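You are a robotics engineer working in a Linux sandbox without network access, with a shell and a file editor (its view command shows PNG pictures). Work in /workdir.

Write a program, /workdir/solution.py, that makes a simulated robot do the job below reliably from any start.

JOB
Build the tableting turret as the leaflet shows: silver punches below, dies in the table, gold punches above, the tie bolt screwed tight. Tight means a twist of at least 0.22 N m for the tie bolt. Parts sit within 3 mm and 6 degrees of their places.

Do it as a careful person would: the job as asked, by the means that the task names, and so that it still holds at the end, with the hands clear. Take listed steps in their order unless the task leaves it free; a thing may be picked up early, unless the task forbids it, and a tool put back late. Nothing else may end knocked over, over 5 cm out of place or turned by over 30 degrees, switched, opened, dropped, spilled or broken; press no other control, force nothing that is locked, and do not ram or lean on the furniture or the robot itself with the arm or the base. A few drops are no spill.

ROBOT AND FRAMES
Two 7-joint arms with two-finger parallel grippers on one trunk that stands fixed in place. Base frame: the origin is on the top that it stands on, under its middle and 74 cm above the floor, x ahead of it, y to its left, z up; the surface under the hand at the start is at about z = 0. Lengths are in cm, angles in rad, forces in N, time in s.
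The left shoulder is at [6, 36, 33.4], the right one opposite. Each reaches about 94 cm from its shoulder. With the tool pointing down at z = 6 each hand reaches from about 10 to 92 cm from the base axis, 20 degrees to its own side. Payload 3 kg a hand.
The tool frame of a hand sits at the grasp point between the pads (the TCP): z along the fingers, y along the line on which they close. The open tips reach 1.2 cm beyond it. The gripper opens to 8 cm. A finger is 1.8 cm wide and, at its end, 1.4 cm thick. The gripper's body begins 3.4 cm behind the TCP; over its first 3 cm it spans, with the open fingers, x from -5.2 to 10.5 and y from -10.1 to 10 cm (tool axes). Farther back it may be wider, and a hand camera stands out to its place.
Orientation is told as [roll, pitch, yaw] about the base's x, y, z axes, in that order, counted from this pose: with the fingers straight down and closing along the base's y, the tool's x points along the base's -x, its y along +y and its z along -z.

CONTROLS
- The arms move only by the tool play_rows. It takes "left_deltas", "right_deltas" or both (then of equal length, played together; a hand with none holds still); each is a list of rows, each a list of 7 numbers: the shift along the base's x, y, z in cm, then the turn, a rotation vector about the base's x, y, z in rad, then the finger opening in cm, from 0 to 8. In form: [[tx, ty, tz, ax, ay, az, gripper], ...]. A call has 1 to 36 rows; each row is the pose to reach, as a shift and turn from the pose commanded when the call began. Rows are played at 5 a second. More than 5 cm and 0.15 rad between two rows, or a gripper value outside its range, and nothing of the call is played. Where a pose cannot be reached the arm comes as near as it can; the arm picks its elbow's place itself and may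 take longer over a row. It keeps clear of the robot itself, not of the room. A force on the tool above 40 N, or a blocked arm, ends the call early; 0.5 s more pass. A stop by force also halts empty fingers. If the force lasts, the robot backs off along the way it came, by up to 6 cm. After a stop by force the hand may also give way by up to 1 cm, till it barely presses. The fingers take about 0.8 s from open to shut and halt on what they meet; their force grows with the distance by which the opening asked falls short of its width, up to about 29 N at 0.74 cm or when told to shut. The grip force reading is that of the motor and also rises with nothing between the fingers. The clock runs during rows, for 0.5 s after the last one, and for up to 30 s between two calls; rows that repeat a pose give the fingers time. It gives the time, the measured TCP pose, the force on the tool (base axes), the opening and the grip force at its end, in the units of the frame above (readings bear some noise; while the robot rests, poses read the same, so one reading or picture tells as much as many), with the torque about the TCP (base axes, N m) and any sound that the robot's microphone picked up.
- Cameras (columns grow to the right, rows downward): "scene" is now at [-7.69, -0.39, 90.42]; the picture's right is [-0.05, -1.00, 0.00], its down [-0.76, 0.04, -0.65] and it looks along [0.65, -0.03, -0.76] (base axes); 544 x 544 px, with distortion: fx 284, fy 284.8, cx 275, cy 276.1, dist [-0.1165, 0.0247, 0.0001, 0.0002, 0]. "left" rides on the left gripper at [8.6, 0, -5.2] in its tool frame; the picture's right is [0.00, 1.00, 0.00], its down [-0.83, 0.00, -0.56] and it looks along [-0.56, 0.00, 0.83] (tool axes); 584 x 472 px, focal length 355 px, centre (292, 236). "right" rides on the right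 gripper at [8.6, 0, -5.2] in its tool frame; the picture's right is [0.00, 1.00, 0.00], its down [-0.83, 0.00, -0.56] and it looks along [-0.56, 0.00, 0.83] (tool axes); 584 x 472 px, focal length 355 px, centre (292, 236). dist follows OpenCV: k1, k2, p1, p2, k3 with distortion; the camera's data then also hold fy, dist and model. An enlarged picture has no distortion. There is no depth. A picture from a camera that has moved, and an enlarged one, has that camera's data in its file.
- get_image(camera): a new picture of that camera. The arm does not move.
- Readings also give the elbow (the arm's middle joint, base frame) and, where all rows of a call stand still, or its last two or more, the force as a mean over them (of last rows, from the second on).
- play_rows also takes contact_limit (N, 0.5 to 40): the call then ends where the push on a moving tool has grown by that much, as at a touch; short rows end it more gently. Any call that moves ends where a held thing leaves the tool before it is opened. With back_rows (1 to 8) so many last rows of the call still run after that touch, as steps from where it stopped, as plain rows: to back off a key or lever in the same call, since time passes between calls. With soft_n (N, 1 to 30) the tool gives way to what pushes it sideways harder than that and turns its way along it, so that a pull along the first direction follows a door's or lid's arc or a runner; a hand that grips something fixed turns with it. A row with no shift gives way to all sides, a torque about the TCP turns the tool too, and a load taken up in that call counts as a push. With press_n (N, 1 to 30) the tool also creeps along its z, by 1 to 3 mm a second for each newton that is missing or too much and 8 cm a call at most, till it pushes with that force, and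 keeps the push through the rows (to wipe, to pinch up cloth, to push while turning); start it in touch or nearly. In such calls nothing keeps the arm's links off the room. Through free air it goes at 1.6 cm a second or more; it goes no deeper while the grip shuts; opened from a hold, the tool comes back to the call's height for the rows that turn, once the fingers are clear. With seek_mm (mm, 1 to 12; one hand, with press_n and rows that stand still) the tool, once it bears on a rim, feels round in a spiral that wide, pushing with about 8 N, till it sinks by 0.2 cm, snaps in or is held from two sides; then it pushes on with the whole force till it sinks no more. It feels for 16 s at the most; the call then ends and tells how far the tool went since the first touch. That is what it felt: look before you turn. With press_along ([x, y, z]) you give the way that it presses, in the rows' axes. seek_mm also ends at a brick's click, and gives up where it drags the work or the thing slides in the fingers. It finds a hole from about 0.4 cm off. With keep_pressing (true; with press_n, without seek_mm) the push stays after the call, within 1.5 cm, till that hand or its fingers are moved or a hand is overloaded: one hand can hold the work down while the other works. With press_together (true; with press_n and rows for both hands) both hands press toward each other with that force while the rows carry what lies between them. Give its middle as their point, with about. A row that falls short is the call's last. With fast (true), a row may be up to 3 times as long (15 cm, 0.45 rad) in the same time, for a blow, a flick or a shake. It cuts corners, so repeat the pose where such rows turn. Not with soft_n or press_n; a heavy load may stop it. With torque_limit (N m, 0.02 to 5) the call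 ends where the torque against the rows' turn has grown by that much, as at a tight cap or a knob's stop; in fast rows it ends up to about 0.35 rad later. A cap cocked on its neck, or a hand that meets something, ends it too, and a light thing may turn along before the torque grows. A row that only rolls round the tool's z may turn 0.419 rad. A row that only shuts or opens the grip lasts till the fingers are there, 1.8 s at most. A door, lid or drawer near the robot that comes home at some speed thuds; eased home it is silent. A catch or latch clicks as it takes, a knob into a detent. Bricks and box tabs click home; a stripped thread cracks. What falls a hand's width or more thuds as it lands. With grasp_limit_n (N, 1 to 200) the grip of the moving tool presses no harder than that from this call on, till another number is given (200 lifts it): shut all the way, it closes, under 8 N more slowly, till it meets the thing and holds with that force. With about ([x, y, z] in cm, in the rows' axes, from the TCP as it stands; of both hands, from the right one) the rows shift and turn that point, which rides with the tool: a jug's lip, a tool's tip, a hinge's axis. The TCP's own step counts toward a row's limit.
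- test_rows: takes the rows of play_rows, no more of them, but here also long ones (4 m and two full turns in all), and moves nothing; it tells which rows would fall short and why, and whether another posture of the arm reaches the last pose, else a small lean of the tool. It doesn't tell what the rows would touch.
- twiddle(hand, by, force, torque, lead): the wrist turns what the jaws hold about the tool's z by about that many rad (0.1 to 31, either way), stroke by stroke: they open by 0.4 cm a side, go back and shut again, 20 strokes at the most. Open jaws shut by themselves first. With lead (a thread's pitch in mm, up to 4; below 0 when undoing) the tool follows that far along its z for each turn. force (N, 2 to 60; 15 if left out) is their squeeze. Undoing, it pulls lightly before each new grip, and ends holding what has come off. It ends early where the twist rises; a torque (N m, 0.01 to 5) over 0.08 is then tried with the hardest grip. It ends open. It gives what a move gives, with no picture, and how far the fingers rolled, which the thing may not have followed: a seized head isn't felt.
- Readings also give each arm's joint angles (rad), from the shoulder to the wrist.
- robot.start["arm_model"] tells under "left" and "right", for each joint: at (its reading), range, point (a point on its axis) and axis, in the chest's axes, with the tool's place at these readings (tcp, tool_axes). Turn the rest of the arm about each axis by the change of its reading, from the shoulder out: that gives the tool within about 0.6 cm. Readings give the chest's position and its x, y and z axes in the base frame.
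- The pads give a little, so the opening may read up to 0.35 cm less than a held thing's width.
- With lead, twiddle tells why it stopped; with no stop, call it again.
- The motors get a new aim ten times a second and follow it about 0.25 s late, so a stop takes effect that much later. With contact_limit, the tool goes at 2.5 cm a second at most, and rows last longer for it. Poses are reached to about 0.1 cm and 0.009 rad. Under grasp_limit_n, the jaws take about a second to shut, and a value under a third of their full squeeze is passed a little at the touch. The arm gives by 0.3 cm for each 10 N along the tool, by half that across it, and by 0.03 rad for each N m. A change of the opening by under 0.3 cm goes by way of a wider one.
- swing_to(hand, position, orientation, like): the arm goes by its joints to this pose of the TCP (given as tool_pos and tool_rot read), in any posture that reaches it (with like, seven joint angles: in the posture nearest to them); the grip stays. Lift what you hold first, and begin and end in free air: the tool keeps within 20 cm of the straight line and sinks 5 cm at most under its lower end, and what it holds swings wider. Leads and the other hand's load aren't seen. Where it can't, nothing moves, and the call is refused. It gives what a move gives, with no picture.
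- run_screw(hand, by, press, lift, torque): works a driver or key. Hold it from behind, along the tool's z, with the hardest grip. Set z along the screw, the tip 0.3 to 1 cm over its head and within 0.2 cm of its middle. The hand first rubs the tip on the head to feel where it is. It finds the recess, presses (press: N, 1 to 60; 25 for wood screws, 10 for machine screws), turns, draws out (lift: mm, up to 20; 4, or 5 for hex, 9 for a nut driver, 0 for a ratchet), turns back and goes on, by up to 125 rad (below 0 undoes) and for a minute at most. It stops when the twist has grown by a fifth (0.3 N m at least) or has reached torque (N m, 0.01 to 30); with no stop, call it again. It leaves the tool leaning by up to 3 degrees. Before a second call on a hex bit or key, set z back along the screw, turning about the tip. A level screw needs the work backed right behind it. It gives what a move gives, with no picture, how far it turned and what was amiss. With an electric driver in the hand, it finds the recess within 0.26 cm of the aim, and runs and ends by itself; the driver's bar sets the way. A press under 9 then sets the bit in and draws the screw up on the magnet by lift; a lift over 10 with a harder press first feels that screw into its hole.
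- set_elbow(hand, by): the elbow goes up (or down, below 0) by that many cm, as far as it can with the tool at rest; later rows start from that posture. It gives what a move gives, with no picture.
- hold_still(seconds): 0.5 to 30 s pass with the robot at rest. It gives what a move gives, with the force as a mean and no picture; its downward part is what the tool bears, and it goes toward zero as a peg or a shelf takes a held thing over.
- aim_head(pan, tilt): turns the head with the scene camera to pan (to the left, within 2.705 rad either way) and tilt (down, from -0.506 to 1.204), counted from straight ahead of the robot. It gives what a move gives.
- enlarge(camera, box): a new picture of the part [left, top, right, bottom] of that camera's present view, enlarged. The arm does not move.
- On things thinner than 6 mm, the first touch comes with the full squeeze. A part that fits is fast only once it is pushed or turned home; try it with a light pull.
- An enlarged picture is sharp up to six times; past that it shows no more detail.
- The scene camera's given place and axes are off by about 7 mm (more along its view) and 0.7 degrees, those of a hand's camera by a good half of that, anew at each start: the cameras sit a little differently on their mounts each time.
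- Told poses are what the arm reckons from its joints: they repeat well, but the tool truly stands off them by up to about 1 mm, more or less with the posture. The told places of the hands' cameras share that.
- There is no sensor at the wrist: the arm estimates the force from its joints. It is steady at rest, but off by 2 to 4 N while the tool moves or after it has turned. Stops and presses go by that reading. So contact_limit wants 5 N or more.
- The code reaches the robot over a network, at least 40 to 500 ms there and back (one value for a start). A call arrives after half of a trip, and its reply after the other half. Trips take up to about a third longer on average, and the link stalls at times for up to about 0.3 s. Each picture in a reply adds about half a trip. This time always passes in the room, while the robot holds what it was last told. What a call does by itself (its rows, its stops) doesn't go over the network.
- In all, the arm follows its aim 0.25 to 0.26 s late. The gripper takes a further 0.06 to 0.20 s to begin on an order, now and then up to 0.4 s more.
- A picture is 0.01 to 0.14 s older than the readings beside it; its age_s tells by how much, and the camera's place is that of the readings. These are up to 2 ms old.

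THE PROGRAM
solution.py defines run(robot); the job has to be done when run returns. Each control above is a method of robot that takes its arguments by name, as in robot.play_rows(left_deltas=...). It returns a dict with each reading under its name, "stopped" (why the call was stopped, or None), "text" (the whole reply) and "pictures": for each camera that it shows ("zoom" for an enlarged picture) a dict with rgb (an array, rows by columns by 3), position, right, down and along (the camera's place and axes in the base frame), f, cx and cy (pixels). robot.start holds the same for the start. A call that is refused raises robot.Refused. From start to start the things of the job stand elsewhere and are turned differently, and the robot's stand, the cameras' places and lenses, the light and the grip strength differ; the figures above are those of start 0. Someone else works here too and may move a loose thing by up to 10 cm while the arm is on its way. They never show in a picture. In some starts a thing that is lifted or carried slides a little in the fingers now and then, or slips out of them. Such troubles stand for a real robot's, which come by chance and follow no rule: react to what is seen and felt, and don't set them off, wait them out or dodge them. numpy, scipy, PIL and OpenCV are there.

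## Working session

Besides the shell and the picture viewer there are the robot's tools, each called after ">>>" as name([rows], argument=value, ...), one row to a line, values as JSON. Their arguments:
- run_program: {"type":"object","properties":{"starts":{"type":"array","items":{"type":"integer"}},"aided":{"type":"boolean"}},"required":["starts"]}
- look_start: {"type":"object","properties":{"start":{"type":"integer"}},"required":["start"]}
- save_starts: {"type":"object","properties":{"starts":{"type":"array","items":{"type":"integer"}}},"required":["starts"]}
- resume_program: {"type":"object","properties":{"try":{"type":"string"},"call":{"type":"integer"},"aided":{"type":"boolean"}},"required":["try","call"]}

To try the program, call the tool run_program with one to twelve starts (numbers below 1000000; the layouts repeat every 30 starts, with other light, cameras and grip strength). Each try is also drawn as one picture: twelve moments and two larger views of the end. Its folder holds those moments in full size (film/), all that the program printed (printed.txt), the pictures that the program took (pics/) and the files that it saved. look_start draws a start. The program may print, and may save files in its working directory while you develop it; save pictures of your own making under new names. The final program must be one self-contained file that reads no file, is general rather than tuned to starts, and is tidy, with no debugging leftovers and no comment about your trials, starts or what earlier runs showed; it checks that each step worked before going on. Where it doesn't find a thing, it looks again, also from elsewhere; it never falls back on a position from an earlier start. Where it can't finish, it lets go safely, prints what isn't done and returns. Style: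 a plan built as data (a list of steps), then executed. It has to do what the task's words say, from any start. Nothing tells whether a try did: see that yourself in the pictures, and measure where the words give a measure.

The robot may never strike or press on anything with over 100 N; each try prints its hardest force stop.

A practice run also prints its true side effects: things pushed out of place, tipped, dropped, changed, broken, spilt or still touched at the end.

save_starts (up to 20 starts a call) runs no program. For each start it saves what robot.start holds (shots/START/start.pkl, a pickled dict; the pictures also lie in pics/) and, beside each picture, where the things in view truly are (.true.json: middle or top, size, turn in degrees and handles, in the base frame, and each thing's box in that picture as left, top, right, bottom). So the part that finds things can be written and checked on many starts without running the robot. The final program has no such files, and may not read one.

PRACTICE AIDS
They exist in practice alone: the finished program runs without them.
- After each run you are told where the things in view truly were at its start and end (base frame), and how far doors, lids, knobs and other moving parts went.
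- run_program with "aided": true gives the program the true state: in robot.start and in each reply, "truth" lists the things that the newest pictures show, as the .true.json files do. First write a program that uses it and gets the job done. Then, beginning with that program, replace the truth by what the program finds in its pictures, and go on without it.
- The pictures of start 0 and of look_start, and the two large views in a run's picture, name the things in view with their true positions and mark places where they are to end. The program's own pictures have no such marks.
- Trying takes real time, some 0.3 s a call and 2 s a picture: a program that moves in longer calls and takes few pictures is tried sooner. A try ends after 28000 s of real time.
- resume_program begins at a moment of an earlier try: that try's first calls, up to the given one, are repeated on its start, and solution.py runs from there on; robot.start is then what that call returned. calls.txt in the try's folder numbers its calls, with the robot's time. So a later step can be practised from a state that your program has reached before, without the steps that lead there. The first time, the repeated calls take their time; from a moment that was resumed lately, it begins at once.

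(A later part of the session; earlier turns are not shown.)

View /workdir/runs/044_start116/film.png

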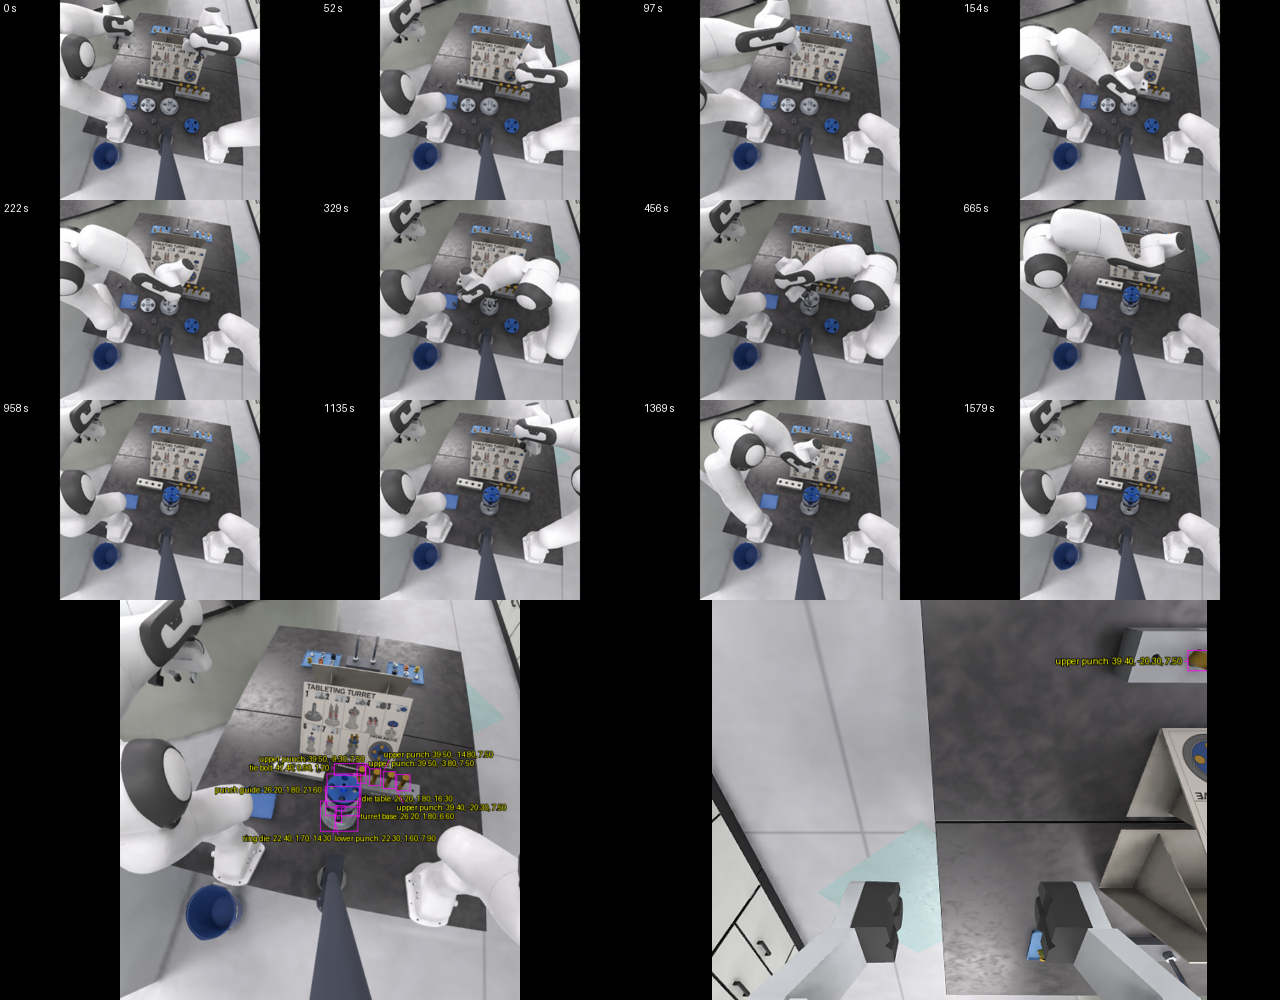

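View /workdir/my/m.png

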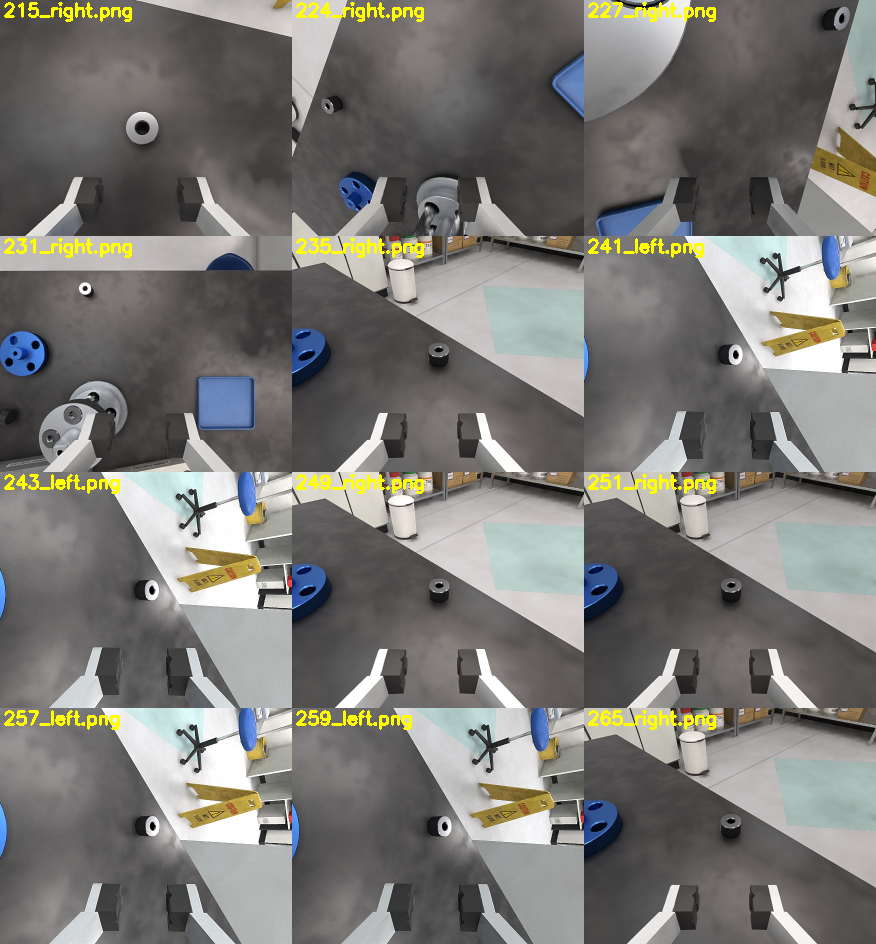

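```bash
cd /workdir && ls && wc -l src/*.py && cat src/h_job.py
```

```text
log.pkl
my
pics
runs
shots
solution.py
src
start0
   101 src/a_head.py
   235 src/b_things.py
   110 src/c_kin.py
   468 src/d_vision.py
   265 src/e_motion.py
   140 src/f_grasp.py
   434 src/g_scene.py
   514 src/h_job.py
  2267 total
# ---------------------------------------------------------------- the work

BOLT_PITCH_MM, BOLT_TRAVEL, BOLT_TORQUE = 1.25, 0.52, 0.38
SEEK_ON_RIM_MM, SEEK_INSIDE_MM = 4, 2
HUB_HEIGHT = GUIDE.height - GUIDE.face          # a bolt that sinks so far and no more stands beside the hub
DRAG_LIFT, ON_SITE = 0.5, 1.5
PORTABLE = (TABLE, GUIDE, DIE, BOLT)            # these may be carried out of the base's way
NUDGES, SHOVES = (4.0, 6.5), (5.0, 9.0, 13.0, 17.0)     # how far a part is pushed sideways, and a rod lengthwise
AWKWARD, RELAY_COST = 5.0, 1.0                  # a grasp that costs more is weighed against taking the part twice
CRAMPED = 0.8               # a seat that costs more leaves the arm little room to spare
ROOM_TO_WORK = 17.0         # nothing is put down this near to the turret's axis
UPRIGHT_REACH, TILTED_REACH = 76.0, 82.5        # from a shoulder, for work on top of the turret


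class Job:
    """The skills with which the turret is built."""

    def __init__(self, robot):
        self.scene = Scene(robot)
        self.arms, self.things = self.scene.arms, self.scene.things
        self.surveyed = self.tight = False
        self.site = None            # where the turret is built
        self.failures = 0           # how often the present step has gone wrong
        self.random = np.random.default_rng(0)

    @property
    def base(self):
        return self.scene.base

    def loose(self, kind):
        return [thing for thing in self.scene.all(kind) if thing.host is not self.base]

    def due(self, kind):
        """The parts of a kind that may be fitted next: any loose one, unless one is astray on the turret."""
        strays = [thing for thing in self.loose(kind) if norm((thing.pose - self.base.pose)[:2, 3]) < BASE.radius]
        return strays or self.loose(kind)

    def above(self, kind):
        """The parts in the turret that come after this kind."""
        return self.scene.seated(*list(SEATS)[list(SEATS).index(kind) + 1:])

    def seats(self, kind):
        """The open seats for a kind of part, the farthest first."""
        side = np.sign(sum(thing.middle[1] for thing in self.loose(kind)))
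        return sorted(self.scene.open_seats(kind), key=lambda place: place.pose[:2, 3] @ [-1, 0.5 * side])

    # -- choosing

    def takings(self, thing, things=None):
        """Each arm's ratings for taking a part, shuffled a little once a step has failed again."""
        others = [other for other in things or self.things if other is not thing]
        ratings = {arm: rate_taking(arm, thing, others) for arm in self.arms}
        for costs, _ in ratings.values():
            chance = self.random.random(costs.shape) + self.random.random((len(costs), 1))
            costs += 0.6 * max(self.failures - 1, 0) * chance
        return ratings

    def leavings(self, place, *parts):
        return {arm: rate_leaving(arm, HOLDS[parts[0].kind], place, arm.obstacles(*parts)) for arm in self.arms}

    def awkwardness(self, thing, spots, for_both=False):
        """How hard a part would be to take from each of these spots on the bench, for one hand or for both."""
        room = np.min([other.distance(spots + z * Z) for other in self.things if other is not thing for z in (0.3, 8)],
                      axis=0) - thing.kind.radius
        reach = np.array([norm((spots - arm.kinematics.shoulder)[:, :2], axis=1) for arm in self.arms])
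        strain = (np.abs(reach - 58) - 16).clip(0)
        costs = (strain.max(0) if for_both else 0.5 * strain.min(0)) - room.clip(0, 10)
        return np.where(room < 1, np.inf, costs + (ROOM_TO_WORK - norm(spots - self.site, axis=1)).clip(0))

    def resting_places(self, thing):
        """Free places where a part can be put down and taken up anew or by the other hand, the handiest first."""
        spots = spots_in(self.scene.zone + [[6, 10], [-6, -10]], 2)
        spots = spots[norm(spots - self.site, axis=1) > ROOM_TO_WORK]
        way = 0.05 * norm(spots - thing.middle, axis=1)
        spots = spots[cheapest(spots, way + self.awkwardness(thing, spots), 8, 10)
                      + cheapest(spots, way + self.awkwardness(thing, spots, True), 5, 6)]
        rests = [] if thing.kind in (BOLT, UPPER) else [pose()]
        rests += [turn(angle * Z) @ lying(thing.kind) for angle in around(4) if thing.kind not in PLATES]
        places = [Place(pose(spot) @ rest) for spot in spots for rest in rests
                  if clearance(Thing(thing.kind, pose(spot) @ rest), self.scene.solid(thing)) > 1]
        holes = self.scene.open_slots(thing.kind)
        return holes + places if thing.kind is UPPER else places + holes

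    def relay(self, thing, takings, leavings=None):
        """A grasp and a new resting place for a part, such that it can go on from there to be left so; or None."""
        for place in self.resting_places(thing) if possible(takings) else []:
            if deviation(thing, place.pose) < 2:
                continue
            grasp = carrying_grasp(thing.kind, takings, self.leavings(place, thing), False)
            if grasp and leavings:
                others = [other for other in self.things if other is not thing]
                retakings = self.takings(Thing(thing.kind, place.pose, place), others)
                onward = carrying_grasp(thing.kind, retakings, leavings, thing.kind in PLATES)
                grasp = onward and replace(grasp, cost=grasp.cost + RELAY_COST + onward.cost)
            if grasp:
                return grasp, place
        return None

    def choose(self, kind):
        """The part to be moved next, its grasp, and the seat or resting place that it goes to; or None."""
        parts = {thing: self.takings(thing) for thing in self.due(kind)}
        parts = {thing: takings for thing, takings in parts.items() if possible(takings)}
        for seat in self.seats(kind) if parts else []:
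            leavings = self.leavings(seat, *parts)
            grasps = {thing: carrying_grasp(kind, takings, leavings, kind in PLATES)
                      for thing, takings in parts.items() if possible(leavings)}
            for thing in sorted(grasps, key=lambda part: (bool(part.host), grasps[part].cost if grasps[part] else 99)):
                ways = [(grasps[thing], seat)] if grasps[thing] else []
                if not ways or grasps[thing].cost > AWKWARD:
                    ways += filter(None, [self.relay(thing, parts[thing], leavings)])
                if ways:
                    return thing, *min(ways, key=lambda way: way[0].cost)
        return None

    def foresee(self, move):
        """With the base moved so: the parts that no hand could take in their turn, and a cost for hard seats."""
        things = [thing for thing in self.things if thing is not self.base] + [Thing(BASE, pose(move) @ self.base.pose)]
        stranded, hardship = [], 0
        for kind in SEATS:
            takings = {part: self.takings(part, things) for part in self.loose(kind) if not part.host}
            takers = [arm for arm in self.arms if any(possible({arm: rating[arm]}) for rating in takings.values())]
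            stranded += [part for part in takings if not possible(takings[part])]
            things = [thing for thing in things if thing not in self.loose(kind)]
            for seat in self.seats(kind):
                seat = Place(pose(move) @ seat.pose, None, seat.depth)
                costs = {arm: rate_leaving(arm, HOLDS[kind], seat, things)[0].min() for arm in self.arms}
                wants_relay = bool(takers) and all(np.isinf(costs[arm]) for arm in takers)
                hardship += wants_relay + np.clip(min(costs.values()) - CRAMPED, 0, 3)
                things.append(Thing(kind, seat.pose))
        return stranded, hardship

    def sites(self):
        """Spots for the base, the best first: close by, under an upright hand, and in the way of no loose part."""
        moves = spots_in([[-24, -20], [4, 20]], 0.5)
        spots = self.base.pose[:3, 3] + moves
        near, far = np.sort([norm((spots - arm.kinematics.shoulder)[:, :2], axis=1) for arm in self.arms], axis=0)
        costs = 3 + norm(moves, axis=1) + 2 * (near - UPRIGHT_REACH + 2).clip(0)
        for other in self.scene.solid(self.base):
            costs[other.distance(spots + 0.8 * Z) < BASE.radius + 0.8] += 6 if other.kind in PORTABLE else np.inf
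        costs = np.where(moves.any(1), costs, 0) + np.where(near > UPRIGHT_REACH, np.inf, (far - TILTED_REACH).clip(0))
        queue = [(costs[index], index, False) for index in cheapest(moves, costs, 3, 16)]
        while queue:
            cost, index, weighed = heapq.heappop(queue)
            if weighed:
                yield spots[index]
            else:
                stranded, hardship = self.foresee(spots[index] - self.base.pose[:3, 3])
                DEBUG("site", r2(moves[index]), r2(cost), [t.kind.name for t in stranded], r2(hardship))
                heapq.heappush(queue, (cost + 8 * (len(stranded) + hardship), index, True))

    def in_the_way(self, thing, move):
        """The things that a part would run into if it slid so."""
        stops = [replace(thing, pose=pose(share * move + 0.1 * Z) @ thing.pose) for share in np.linspace(0, 1, 9)]
        rooms = {other: [clearance(stop, [other]) for stop in stops] for other in self.scene.solid(thing)}
        return [other for other, room in rooms.items() if min(room) < min(room[0] - 0.05, 0.5)]

    # -- handling

    def take(self, thing, grasp, lift):
        arm, hold = grasp.arm, grasp.hold
        DEBUG("take", thing.kind.name, r2(thing.middle, 1), arm.name, "cost", r2(grasp.cost), "w", hold.width, "tilt", round(180 - np.degrees(lean(hold.tool))))
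        arm.opening = max(arm.opening, hold.opening)
        arm.travel(grasp.posture)
        self.scene.confirm(thing, arm.picture(), 0.45)
        goal = thing.pose @ hold.tool
        arm.opening = hold.opening
        if not (arm.line(goal @ pose(-4 * Z), 4) and arm.line(goal, contact_limit=10)):
            if norm((goal - arm.tool)[:3, 3]) > 0.4:
                arm.shunned.append(arm.q)
                raise Trouble(f"the {arm.name} hand did not get to the {thing.kind.name}", thing)
        arm.fingers(0)
        DEBUG("   shut", arm.width, "err", r2((arm.tool - goal)[:3, 3]), "F", r2(arm.force, 1))
        if abs(arm.width - hold.width) > 0.4:
            raise Trouble(f"the fingers did not close on the {thing.kind.name}", thing)
        tool = inv(thing.pose) @ arm.tool
        centred = tool @ pose((inv(tool) @ hold.tool)[:3, 3] * Y)
        arm.held, arm.hold, arm.grip = thing, hold, pose(centred[:3, 3], hold.tool[:3, :3])
        thing.place = None
        if not arm.line(pose(lift * Z) @ arm.aim, 6):
            raise Trouble(f"the {thing.kind.name} did not come up")

    def hover(self, arm, place):
        """Carries the held part to above a place, and returns the spin with which it is to be left there."""
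        thing = arm.held
        costs, postures = (rated[0] for rated in rate_leaving(arm, [arm.hold], place, arm.obstacles()))
        costs += 1.5 * arm.effort(postures[:, 2])
        if thing.kind in PLATES and place.host:
            costs[np.arange(len(SPINS)) % (len(SPINS) // 4) > 0] = np.inf
        if np.isinf(costs.min()):
            raise Trouble(f"there is no room to put the {thing.kind.name} down")
        DEBUG("   put", r2(place.pose[:3, 3], 1), "cost", r2(costs.min()))
        arm.travel(postures[costs.argmin(), 2])
        return SPINS[costs.argmin()]

    def put(self, arm, place):
        thing = arm.held
        host = self.scene.all(SEATS[thing.kind].guide)[0] if place.host is self.base else place.host
        for _ in range(2):
            spin, picture = self.hover(arm, place), arm.picture()
            if host:
                self.scene.confirm_host(host, [picture])
            if self.scene.confirm_grip(arm, picture, host):
                break
        self.lower(arm, place.pose @ spin @ arm.grip, place.depth, min(arm.hold.short, place.depth))
        self.release(arm)
        thing.pose, picture = place.pose @ spin, arm.picture()
        if host:
            thing.place = place
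            self.scene.confirm_host(thing if thing.kind in PLATES else host, [picture])
            self.scene.confirm_rest(thing, [picture])
        else:
            self.scene.confirm(thing, picture, 0.9)

    def lower(self, arm, goal, depth, short):
        """Lowers the held part until it bears or is so much short of its goal, feeling for the hole if need be."""
        def above(height):
            return pose(height * Z) @ goal

        arm.line(above(depth + 1.6), 5)
        end, seeks = short or -0.4, []
        while True:
            for height, speed in ((max(depth - 0.7, end), 1.0), (end, 2.0)):
                if arm.aim[2, 3] > goal[2, 3] + height + 0.05 and not arm.line(above(height), speed, contact_limit=8):
                    break
            height = arm.tool[2, 3] - goal[2, 3]
            DEBUG("   lowered; left", r2(height - short), "err", r2((arm.tool - goal)[:2, 3]), "F", r2(arm.force, 1))
            seeks.append(SEEK_ON_RIM_MM if height > max(depth - 0.8, 1.0) else SEEK_INSIDE_MM)
            if height < short + 0.3 or not depth or (seeks.count(SEEK_INSIDE_MM) > 1 and height < 0.62 * depth):
                return
            if len(seeks) > 2 or (arm.held.kind is BOLT and abs(depth - height - HUB_HEIGHT) < 1):
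                raise Trouble(f"the {arm.held.kind.name} did not go in")
            arm.stay(3, press_n=10, seek_mm=seeks[-1], press_along=[0, 0, -1])
            arm.aim, drift = arm.tool, (arm.tool - goal)[:3, 3] * [1, 1, 0]
            if norm(drift) > 0.8:
                raise Trouble(f"the {arm.held.kind.name} slid past its hole")
            goal = pose(drift) @ goal

    def release(self, arm):
        arm.held = None
        arm.fingers(arm.hold.opening)
        arm.line(arm.aim @ pose(-STAND_OFF * Z))

    def move(self, thing, grasp, place):
        self.take(thing, grasp, lift_of(thing, self.scene.solid(thing)))
        self.put(grasp.arm, place)

    def put_aside(self, thing):
        """Carries a part to a handier place, and tells whether a hand could do that."""
        relay = self.relay(thing, self.takings(thing))
        if relay:
            self.move(thing, *relay)
        return bool(relay)

    def set_down(self, arm):
        """Puts the held part at a resting place; failing that, lowers it until it bears and lets go."""
        thing = arm.held
        if thing is not self.base and self.failures < 3:
            arm.line(pose(lift_of(thing, arm.obstacles()) * Z) @ arm.aim, contact_limit=15)
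            for place in self.resting_places(thing)[self.failures:]:
                if possible({arm: rate_leaving(arm, [arm.hold], place, arm.obstacles())}):
                    return self.put(arm, place)
        self.scene.lost.append(thing)
        arm.line(pose(-thing.pose[2, 3] * Z) @ arm.tool, contact_limit=8)
        self.release(arm)

    def slide(self, thing, move):
        """Slides a part straight along the bench in one grasp, and tells whether a hand could do that."""
        choices, ratings = HOLDS[thing.kind], {}
        for arm in self.arms:
            stops = [pose(share * move) @ thing.pose for share in np.linspace(0, 1, 5)]
            costs, postures = map(np.array, zip(*[
                rate_holds(arm, choices, [stop] * len(choices), stop, arm.obstacles(thing)) for stop in stops]))
            costs[:, np.abs(np.diff(postures[..., 1, :], axis=0)).max((0, 3)) > 0.7] = np.inf
            ratings[arm] = costs.max(0) + [[hold.cost] for hold in choices], postures[0]
        grasp = cheapest_grasp(choices, ratings)
        if grasp:
            arm = grasp.arm
            self.take(thing, grasp, DRAG_LIFT)
            DEBUG('   drag', r2(move[:2], 1))
            arm.line(pose(move) @ arm.aim, 2.5, contact_limit=20)
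            arm.line(pose(-DRAG_LIFT * Z) @ arm.aim, 1)
            self.release(arm)
            thing.pose = pose(thing.pose[:3, 3] * [1, 1, 0]) @ turn(heading(thing.pose) * Z)
            self.scene.confirm(thing, arm.picture(), 0.9)
        return bool(grasp)

    def drag(self, thing, spot):
        """Slides a part to a spot, in stages if need be, and tells whether it got there."""
        for _ in range(5):
            if not any(self.slide(thing, share * (spot - thing.pose[:3, 3])) for share in (1, 0.7, 0.45, 0.25)):
                break
            if norm(spot - thing.pose[:3, 3]) < ON_SITE:
                return True
        return False

    def pushes(self, thing):
        """Ways to push a die or a lying rod into the open, the best first: first point, direction and length."""
        axis, ways = unit(thing.pose[:3, 2] * [1, 1, 0]), SPINS[:, :3, 0]
        pushes = [(thing.middle, way, length, 1) for way in ways for length in NUDGES]
        if thing.kind in RODS:
            ends = apply(thing.pose, [1.5 * Z, (thing.kind.height - 1) * Z])
            pushes = [(end, way, length, 1) for end, way in zip(ends, (axis, -axis)) for length in SHOVES]
            pushes += [(end, way, length, 0.5) for end in ends for way in ways[np.abs(ways @ axis) < 0.55]
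                       for length in NUDGES]
        moves = np.array([share * length * way for _, way, length, share in pushes] + [0 * X])
        costs = self.awkwardness(thing, thing.middle * [1, 1, 0] + moves) + 0.1 * norm(moves, axis=1)
        for index in np.argsort(costs)[:np.sum(costs < costs[-1])]:
            spot, way, length, share = pushes[index]
            for gap in () if self.in_the_way(thing, share * moves[index]) else (1.6, 1.1):
                DEBUG("   push", r2(spot), r2(way), length, share)
                yield (spot + (thing.distance(spot[None] - 2 * way)[0] - 2 - gap) * way) * [1, 1, 0], way, length

    def nudge(self, thing):
        """Pushes a part that cannot be taken with the shut fingers, and tells whether a hand could do that."""
        balls, others = hand_balls(0), self.arms[0].obstacles(thing)
        tools = np.array([pose((0.15 - hand_room(view, balls, [])) * Z) @ view for view in VIEWS])
        tools = tools[tools[:, 2, 3] < 1.8]
        for start, way, length in self.pushes(thing):
            stops = [(0, HOVER + 1), *((on, 0) for on in np.linspace(0, length, int(2 + length / 3))),
                     (length - 0.3, HOVER + 1)]
            paths = np.stack([pose(start + on * way + up * Z) @ turn(np.arctan2(way[1], way[0]) * Z) @ tools
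                              for on, up in stops], axis=1)
            paths = paths[hand_room(paths[:, 1], balls, others + [thing]) > 0.1]
            paths = paths[hand_room(paths, balls, others).min(1) > 0]
            rated = [(arm, *arm.rate(paths, others)) for arm in self.arms]
            arm, rating, postures = min(rated, key=lambda option: option[1].min(initial=np.inf))
            if np.isfinite(rating).any():
                DEBUG('   drag nudge', r2(start), r2(way), length, r2(rating.min()))
                arm.fingers(0)
                arm.travel(postures[rating.argmin(), 0])
                arm.line(paths[rating.argmin(), 1], 2, contact_limit=10)
                arm.line(paths[rating.argmin(), -2], 2, contact_limit=10)
                arm.line(pose((HOVER + 1) * Z - 0.3 * way) @ arm.aim, 4)
                thing.pose = pose(0.7 * length * way) @ thing.pose
                self.scene.find(thing)
                return True
        return False

    # -- the steps

    def free_hands(self):
        for arm in self.arms:
            if arm.held:
                self.set_down(arm)
            if not arm.opening:
                arm.fingers(max(arm.width + PLAY, 3))
            if hand_room(arm.tool, arm.balls(), self.scene.solid()) < 1:
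                arm.line(arm.aim @ pose(-5 * Z))

    def find_parts(self):
        if not self.surveyed:
            self.scene.survey()
            self.surveyed = True
        self.scene.find()

    def bring_base_within_reach(self):
        if self.scene.seated(*SEATS) or (self.site is not None and norm(self.base.pose[:3, 3] - self.site) < ON_SITE):
            return
        for self.site in self.sites():
            move = self.site - self.base.pose[:3, 3]
            cleared = (other.kind in PORTABLE and self.put_aside(other) for other in self.in_the_way(self.base, move))
            if norm(move) < 0.4 or (all(cleared) and self.drag(self.base, self.site)):
                return
        raise Trouble("the turret base cannot be brought within reach", self.base)

    def lay_out(self):
        """Moves aside the parts that the growing turret would put out of reach."""
        for thing in self.foresee(0 * X)[0]:
            self.put_aside(thing)

    def install(self, kind, count):
        """Seats parts of a kind until so many of them are in the turret."""
        for _ in range(6):
            if len(self.scene.seated(kind)) >= count or not self.advance(kind):
                break
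        if len(self.scene.seated(kind)) < count:
            doubtful = [part for part in self.due(kind) if not part.host]
            raise Trouble(f"no {kind.name} can be taken to its seat", *doubtful)

    def advance(self, kind):
        """Moves a part of this kind to its seat or to a handier place, and tells whether a hand could do that."""
        if not all(part.kind in PLATES and self.put_aside(part) for part in self.above(kind)[::-1]):
            return False
        choice = self.choose(kind) or self.turn_round(kind) and self.choose(kind)
        if choice:
            self.move(*choice)
        return bool(choice) or any(self.free(part) for part in self.due(kind) if not part.host)

    def free(self, part):
        """Gives a hemmed-in part more room by moving a loose neighbour or the part; tells whether that was done."""
        rooms = {other: clearance(part, [other]) for kind in SEATS for other in self.loose(kind)
                 if other is not part and not other.host}
        neighbours = [other for other in sorted(rooms, key=rooms.get) if rooms[other] < 4]
        pushable = part.kind is DIE or not part.upright
        return any(map(self.put_aside, neighbours + [part])) or (pushable and self.nudge(part))

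    def turn_round(self, kind):
        """Counts the other face of each lying die as its top, and tells whether there is such a die."""
        dies = [part for part in self.loose(kind) if kind is DIE and not part.upright]
        for die in dies:
            die.pose = die.pose @ pose(DIE.height * Z) @ turn(np.pi * X)
        return bool(dies)

    def inspect(self, *kinds):
        """Checks from two sides that the parts of these kinds sit right, unless later ones cover them already."""
        if not self.above(kinds[-1]):
            pictures = self.scene.close_ups(np.mean([part.middle for part in self.scene.seated(kinds[-1])], axis=0))
            for part in self.scene.all(*kinds):
                if part.kind in PLATES:
                    self.scene.confirm_host(part, pictures)
            for part in self.scene.seated(*kinds):
                self.scene.confirm_rest(part, pictures)

    def tighten(self):
        if self.tight:
            return
        bolt, = self.scene.all(BOLT)
        hold, options = holds(11.9, 3.5, (0,))[0], []
        for arm in self.arms:
            costs, postures = (rated[0] for rated in rate_leaving(arm, [hold], Place(bolt.pose), arm.obstacles(bolt)))
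            costs += 0.3 * np.abs(postures[:, 1, 6] - (arm.kinematics.low[6] + arm.kinematics.high[6]) / 2)
            options.append((costs.clip(0, 9).mean(), costs.min(), arm, costs.argmin(), postures))
        _, cost, arm, spin, postures = min(options, key=lambda option: option[0])
        if np.isinf(cost):
            raise Trouble("no hand can stand upright over the tie bolt")
        arm.travel(postures[spin, 0])
        self.scene.confirm_host(self.scene.all(GUIDE)[0], [arm.picture()])
        goal = bolt.pose @ SPINS[spin] @ hold.tool
        arm.opening = hold.opening
        if not (arm.line(goal @ pose(-2.5 * Z), 5) and arm.line(goal, contact_limit=10)):
            raise Trouble("the hand did not get to the tie bolt's knob", bolt)
        for _ in range(4):
            reply = arm.call("twiddle", hand=arm.name, by=31, force=15, torque=BOLT_TORQUE, lead=BOLT_PITCH_MM)
            if reply["stopped"]:
                break
        arm.aim, arm.opening = arm.tool, max(float(arm.width), hold.opening)
        arm.line(pose(STAND_OFF * Z) @ arm.aim)
        if "torque" not in str(reply["stopped"]):
            raise Trouble("the tie bolt did not come tight", bolt)
        bolt.pose = pose(-BOLT_TRAVEL * Z) @ bolt.place.pose
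        self.tight = (self.scene.rests(bolt, [arm.picture()])
                      or self.scene.rests(bolt, self.scene.close_ups(goal[:3, 3])))
        if not self.tight:
            raise Trouble("the tie bolt is not screwed down")

    def stand_clear(self):
        for arm in self.arms:
            arm.park()


# ---------------------------------------------------------------- the plan

@dataclass(frozen=True)
class Step:
    what: str
    skill: callable
    arguments: tuple = ()


def fitting(kind):
    count = SEATS[kind].count
    return [Step(f"fit {kind.name} {k} of {count}" if count > 1 else f"fit the {kind.name}", Job.install, (kind, k))
            for k in range(1, count + 1)]


FREE_HANDS = Step("free the hands", Job.free_hands)
PLAN = [
    FREE_HANDS,
    Step("find the parts", Job.find_parts),
    Step("bring the turret base within reach", Job.bring_base_within_reach),
    Step("lay out the parts within reach", Job.lay_out),
    *fitting(LOWER),
    Step("check the lower punches", Job.inspect, (BASE, LOWER)),
    *fitting(TABLE),
    Step("check the die table over the punches", Job.inspect, (LOWER, TABLE)),
    *fitting(DIE),
    Step("check the dies", Job.inspect, (TABLE, DIE)),
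    *fitting(GUIDE),
    *fitting(BOLT),
    Step("screw the tie bolt tight", Job.tighten),
    *fitting(UPPER),
    Step("check the upper punches", Job.inspect, (GUIDE, UPPER)),
]
WIND_DOWN = [FREE_HANDS, Step("take the hands clear", Job.stand_clear)]
TRIES = 6


def carry_out(job, plan):
    """Does the steps in their order and returns those that are not done.

    A step that is done already does nothing, so after trouble the plan is gone through from its beginning.
    """
    failures, done, step = Counter(), set(), plan[0]
    while failures[step] < TRIES:
        try:
            for step in plan:
                job.failures = failures[step]
                DEBUG_STEP(job, step, done)
                step.skill(job, *step.arguments)
                done.add(step)
            return []
        except Exception as trouble:
            DEBUG("UNEXPECTED" * (not isinstance(trouble, Trouble)), "" if isinstance(trouble, Trouble) else traceback.format_exc())
            print(f"{step.what}: {trouble}")
            job.scene.lost += getattr(trouble, "lost", ())
            failures[step] += 1
            DEBUG("TROUBLE", trouble, keep(job, step))
    return [other for other in plan if other is step or other not in done]


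def run(robot):
    job = Job(robot)
    undone = carry_out(job, PLAN) + carry_out(job, WIND_DOWN)
    print("Not done: " + "; ".join(step.what for step in undone) if undone else "The turret is built.")
```

```bash
cd /workdir && cat runs/044_start116/printed.txt; wc -l runs/044_start116/calls.txt; cat my/st.py; cat my/final.sh; cat my/ed.py
```

```text
fit the die table: the die table is not where it should be
fit the tie bolt: no tie bolt can be taken to its seat
fit the tie bolt: no tie bolt can be taken to its seat
fit the tie bolt: no tie bolt can be taken to its seat
fit the tie bolt: no tie bolt can be taken to its seat
fit the tie bolt: no tie bolt can be taken to its seat
fit the tie bolt: no tie bolt can be taken to its seat
Not done: fit the tie bolt; screw the tie bolt tight; fit upper punch 1 of 4; fit upper punch 2 of 4; fit upper punch 3 of 4; fit upper punch 4 of 4; check the upper punches
510 runs/044_start116/calls.txt
exec(open('/workdir/my/load.py').read()); exec(open('/workdir/my/spy.py').read())
class Null:
    start={'time':0}; Refused=KeyError
Spy(Null())
import re
def states(run): return {n:b for n,b in pickle.load(open(f'/workdir/runs/{run}/states.pkl','rb')).items()}
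def patched(j):
    for a in j.arms: a.__dict__.setdefault('shunned',[])
    return j
def state_after(S,n): return patched(restore(S[min(k for k in S if k>=n)])[0])
def state_before(S,n): return patched(restore(S[max(k for k in S if k<=n)])[0])
def lines(run,pat): return [(int(l[1:].split()[0]),l) for l in open(f'/workdir/runs/{run}/debug.txt') if re.search(pat,l)]
def raw(t,pics,others):
    sc,sh=np.array([support(p,t,others) for p in pics]).T
    return sc@sh/max(sh.sum(),1e-6),sh
def redo(j,thing,pics,at):
    j.scene.close_ups=lambda p,c=2:pics
    if thing not in j.scene.lost: j.scene.lost.append(thing)
    return j.scene.examine(thing,Thing(thing.kind,pose(np.array(at)-thing.kind.height/2*Z)))
def fin(R): return {a.name[0]:{int(i):int(np.isfinite(c[i]).sum()) for i in np.flatnonzero(np.isfinite(c).any(1))} for a,(c,_) in R.items()}
def hname(h): return (r2(h.tool[2,3],1),round(np.degrees(np.arctan2(-h.tool[0,2],-h.tool[2,2]))))
def rawpic(run,n,j,opening):
    f=glob.glob(f'/workdir/runs/{run}/pics/{n:03d}_*.png')[0]; d=json.load(open(f[:-3]+'json')); d['rgb']=cv2.imread(f)[...,::-1]
    p=Picture(d,j.arms['right' in f].lens,opening); p.n=n; return p
def flipped(rod): return replace(rod,pose=rod.pose@pose(rod.kind.height*Z)@turn(np.pi*X))
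def lying_cases(only=None):
    i=0
    for run,j,over,cases in Loader(open('/workdir/my/lying.pkl','rb')).load():
        ids=range(i,i+len(cases)); i+=len(cases)
        if only is not None and not set(ids)&set(only): continue
        patched(j); PP={p.n:p for p in logpics(run,over+[n for _,ns in cases for n in ns])}; j.things+=[t for t,_ in cases]
        for k,(t,ns) in zip(ids,cases):
            if only is None or k in only: yield k,j,t,[PP[n] for n in ns],[PP[n] for n in over]
    if only is None or i in only:
        j=state_before(states('037_start92'),51); t=min(j.scene.all(LOWER),key=lambda t:-t.middle[1]); t.place=None
        t.pose=pose((73.6,-11.85,0))@turn(.25*Z)@lying(LOWER)
        yield i,j,t,[rawpic('036_start92',n,j,3) for n in (78,81)],[]
#!/bin/bash
cd /workdir; cat src/*.py | grep -vE '^\s*DEBUG(_STEP)?\(' | python -c "
import sys,re
s=re.sub(r'\n{4,}','\n\n\n',sys.stdin.read()).rstrip()+'\n'
open('solution.py','w').write(s)"
python -c "import ast;ast.parse(open('/workdir/solution.py').read())"; grep -nE "DEBUG|SPY|r2\(|traceback|keep\(" solution.py; python -m pyflakes solution.py 2>/dev/null; awk 'length>120{print FILENAME": "FNR": "length}' solution.py; wc solution.py
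def sub(f,a,b,n=1):
    s=open(f).read(); assert a in s,(f,a); open(f,'w').write(s.replace(a,b,n))
def between(f,a,b,new):
    s=open(f).read(); i=s.index(a); j=s.index(b,i) if b else len(s); open(f,'w').write(s[:i]+new+s[j:])
A,B,C,D,E,F,G,H=['/workdir/src/'+n+'.py' for n in 'a_head b_things c_kin d_vision e_motion f_grasp g_scene h_job'.split()]
```

```bash
cd /workdir && cut -c1-170 runs/044_start116/calls.txt | sed -n 225,330p; ls runs/044_start116 runs/026_start86
```

```text
225 567.7 s swing_to
226 568.1 s get_image
227 571.0 s play_rows
228 574.4 s play_rows
229 577.4 s play_rows
230 578.8 s play_rows
231 580.3 s play_rows
232 582.0 s play_rows
233 582.4 s get_image
234 586.5 s swing_to
235 587.0 s get_image
236 592.0 s swing_to
237 592.4 s get_image
238 596.4 s swing_to
239 600.0 s swing_to
240 600.5 s get_image
241 619.8 s swing_to
242 620.2 s get_image
243 635.4 s swing_to
244 635.8 s get_image
245 639.2 s swing_to
246 642.1 s swing_to
247 642.5 s get_image
248 646.2 s swing_to
249 646.6 s get_image
250 664.6 s swing_to
251 665.0 s get_image
252 668.9 s swing_to
253 669.3 s get_image
254 673.3 s swing_to
255 673.8 s get_image
256 678.0 s swing_to
257 680.9 s swing_to
258 681.4 s get_image
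259 685.9 s swing_to
260 690.3 s swing_to
261 690.7 s get_image
262 695.2 s swing_to
263 698.3 s swing_to
264 698.7 s get_image
265 703.4 s swing_to
266 706.6 s swing_to
267 707.0 s get_image
268 711.0 s swing_to
269 711.4 s get_image
270 716.3 s swing_to
271 716.7 s get_image
272 719.0 s swing_to
273 720.7 s swing_to
274 721.1 s get_image
275 754.6 s swing_to
276 757.9 s swing_to
277 761.3 s swing_to
278 762.5 s swing_to
279 762.8 s get_image
280 766.2 s swing_to
281 769.1 s swing_to
282 769.5 s get_image
283 772.5 s swing_to
284 773.0 s get_image
285 789.4 s swing_to
286 789.8 s get_image
287 795.0 s swing_to
288 795.4 s get_image
289 801.0 s swing_to
290 801.4 s get_image
291 806.9 s swing_to
292 809.7 s swing_to
293 811.4 s swing_to
294 811.7 s get_image
295 815.8 s swing_to
296 816.2 s get_image
297 820.8 s swing_to
298 821.2 s get_image
299 843.4 s swing_to
300 845.8 s swing_to
301 848.1 s swing_to
302 848.5 s get_image
303 852.2 s swing_to
304 852.6 s get_image
305 857.4 s swing_to
306 857.8 s get_image
307 860.0 s swing_to
308 860.4 s get_image
309 880.8 s swing_to
310 885.2 s swing_to
311 885.6 s get_image
312 890.0 s swing_to
313 893.0 s swing_to
314 893.4 s get_image
315 898.0 s swing_to
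316 901.5 s swing_to
317 902.0 s get_image
318 907.8 s swing_to
319 908.2 s get_image
320 911.9 s swing_to
321 912.3 s get_image
322 916.8 s swing_to
323 917.2 s get_image
324 921.2 s swing_to
325 924.5 s swing_to
326 924.8 s get_image
327 958.2 s swing_to
328 961.4 s swing_to
329 961.8 s get_image
330 965.9 s swing_to
runs/026_start86:
calls.txt
debug.txt
film
film.png
log.pkl
pics
printed.txt
solution.py
states.pkl

runs/044_start116:
calls.txt
film
film.png
pics
printed.txt
solution.py
```

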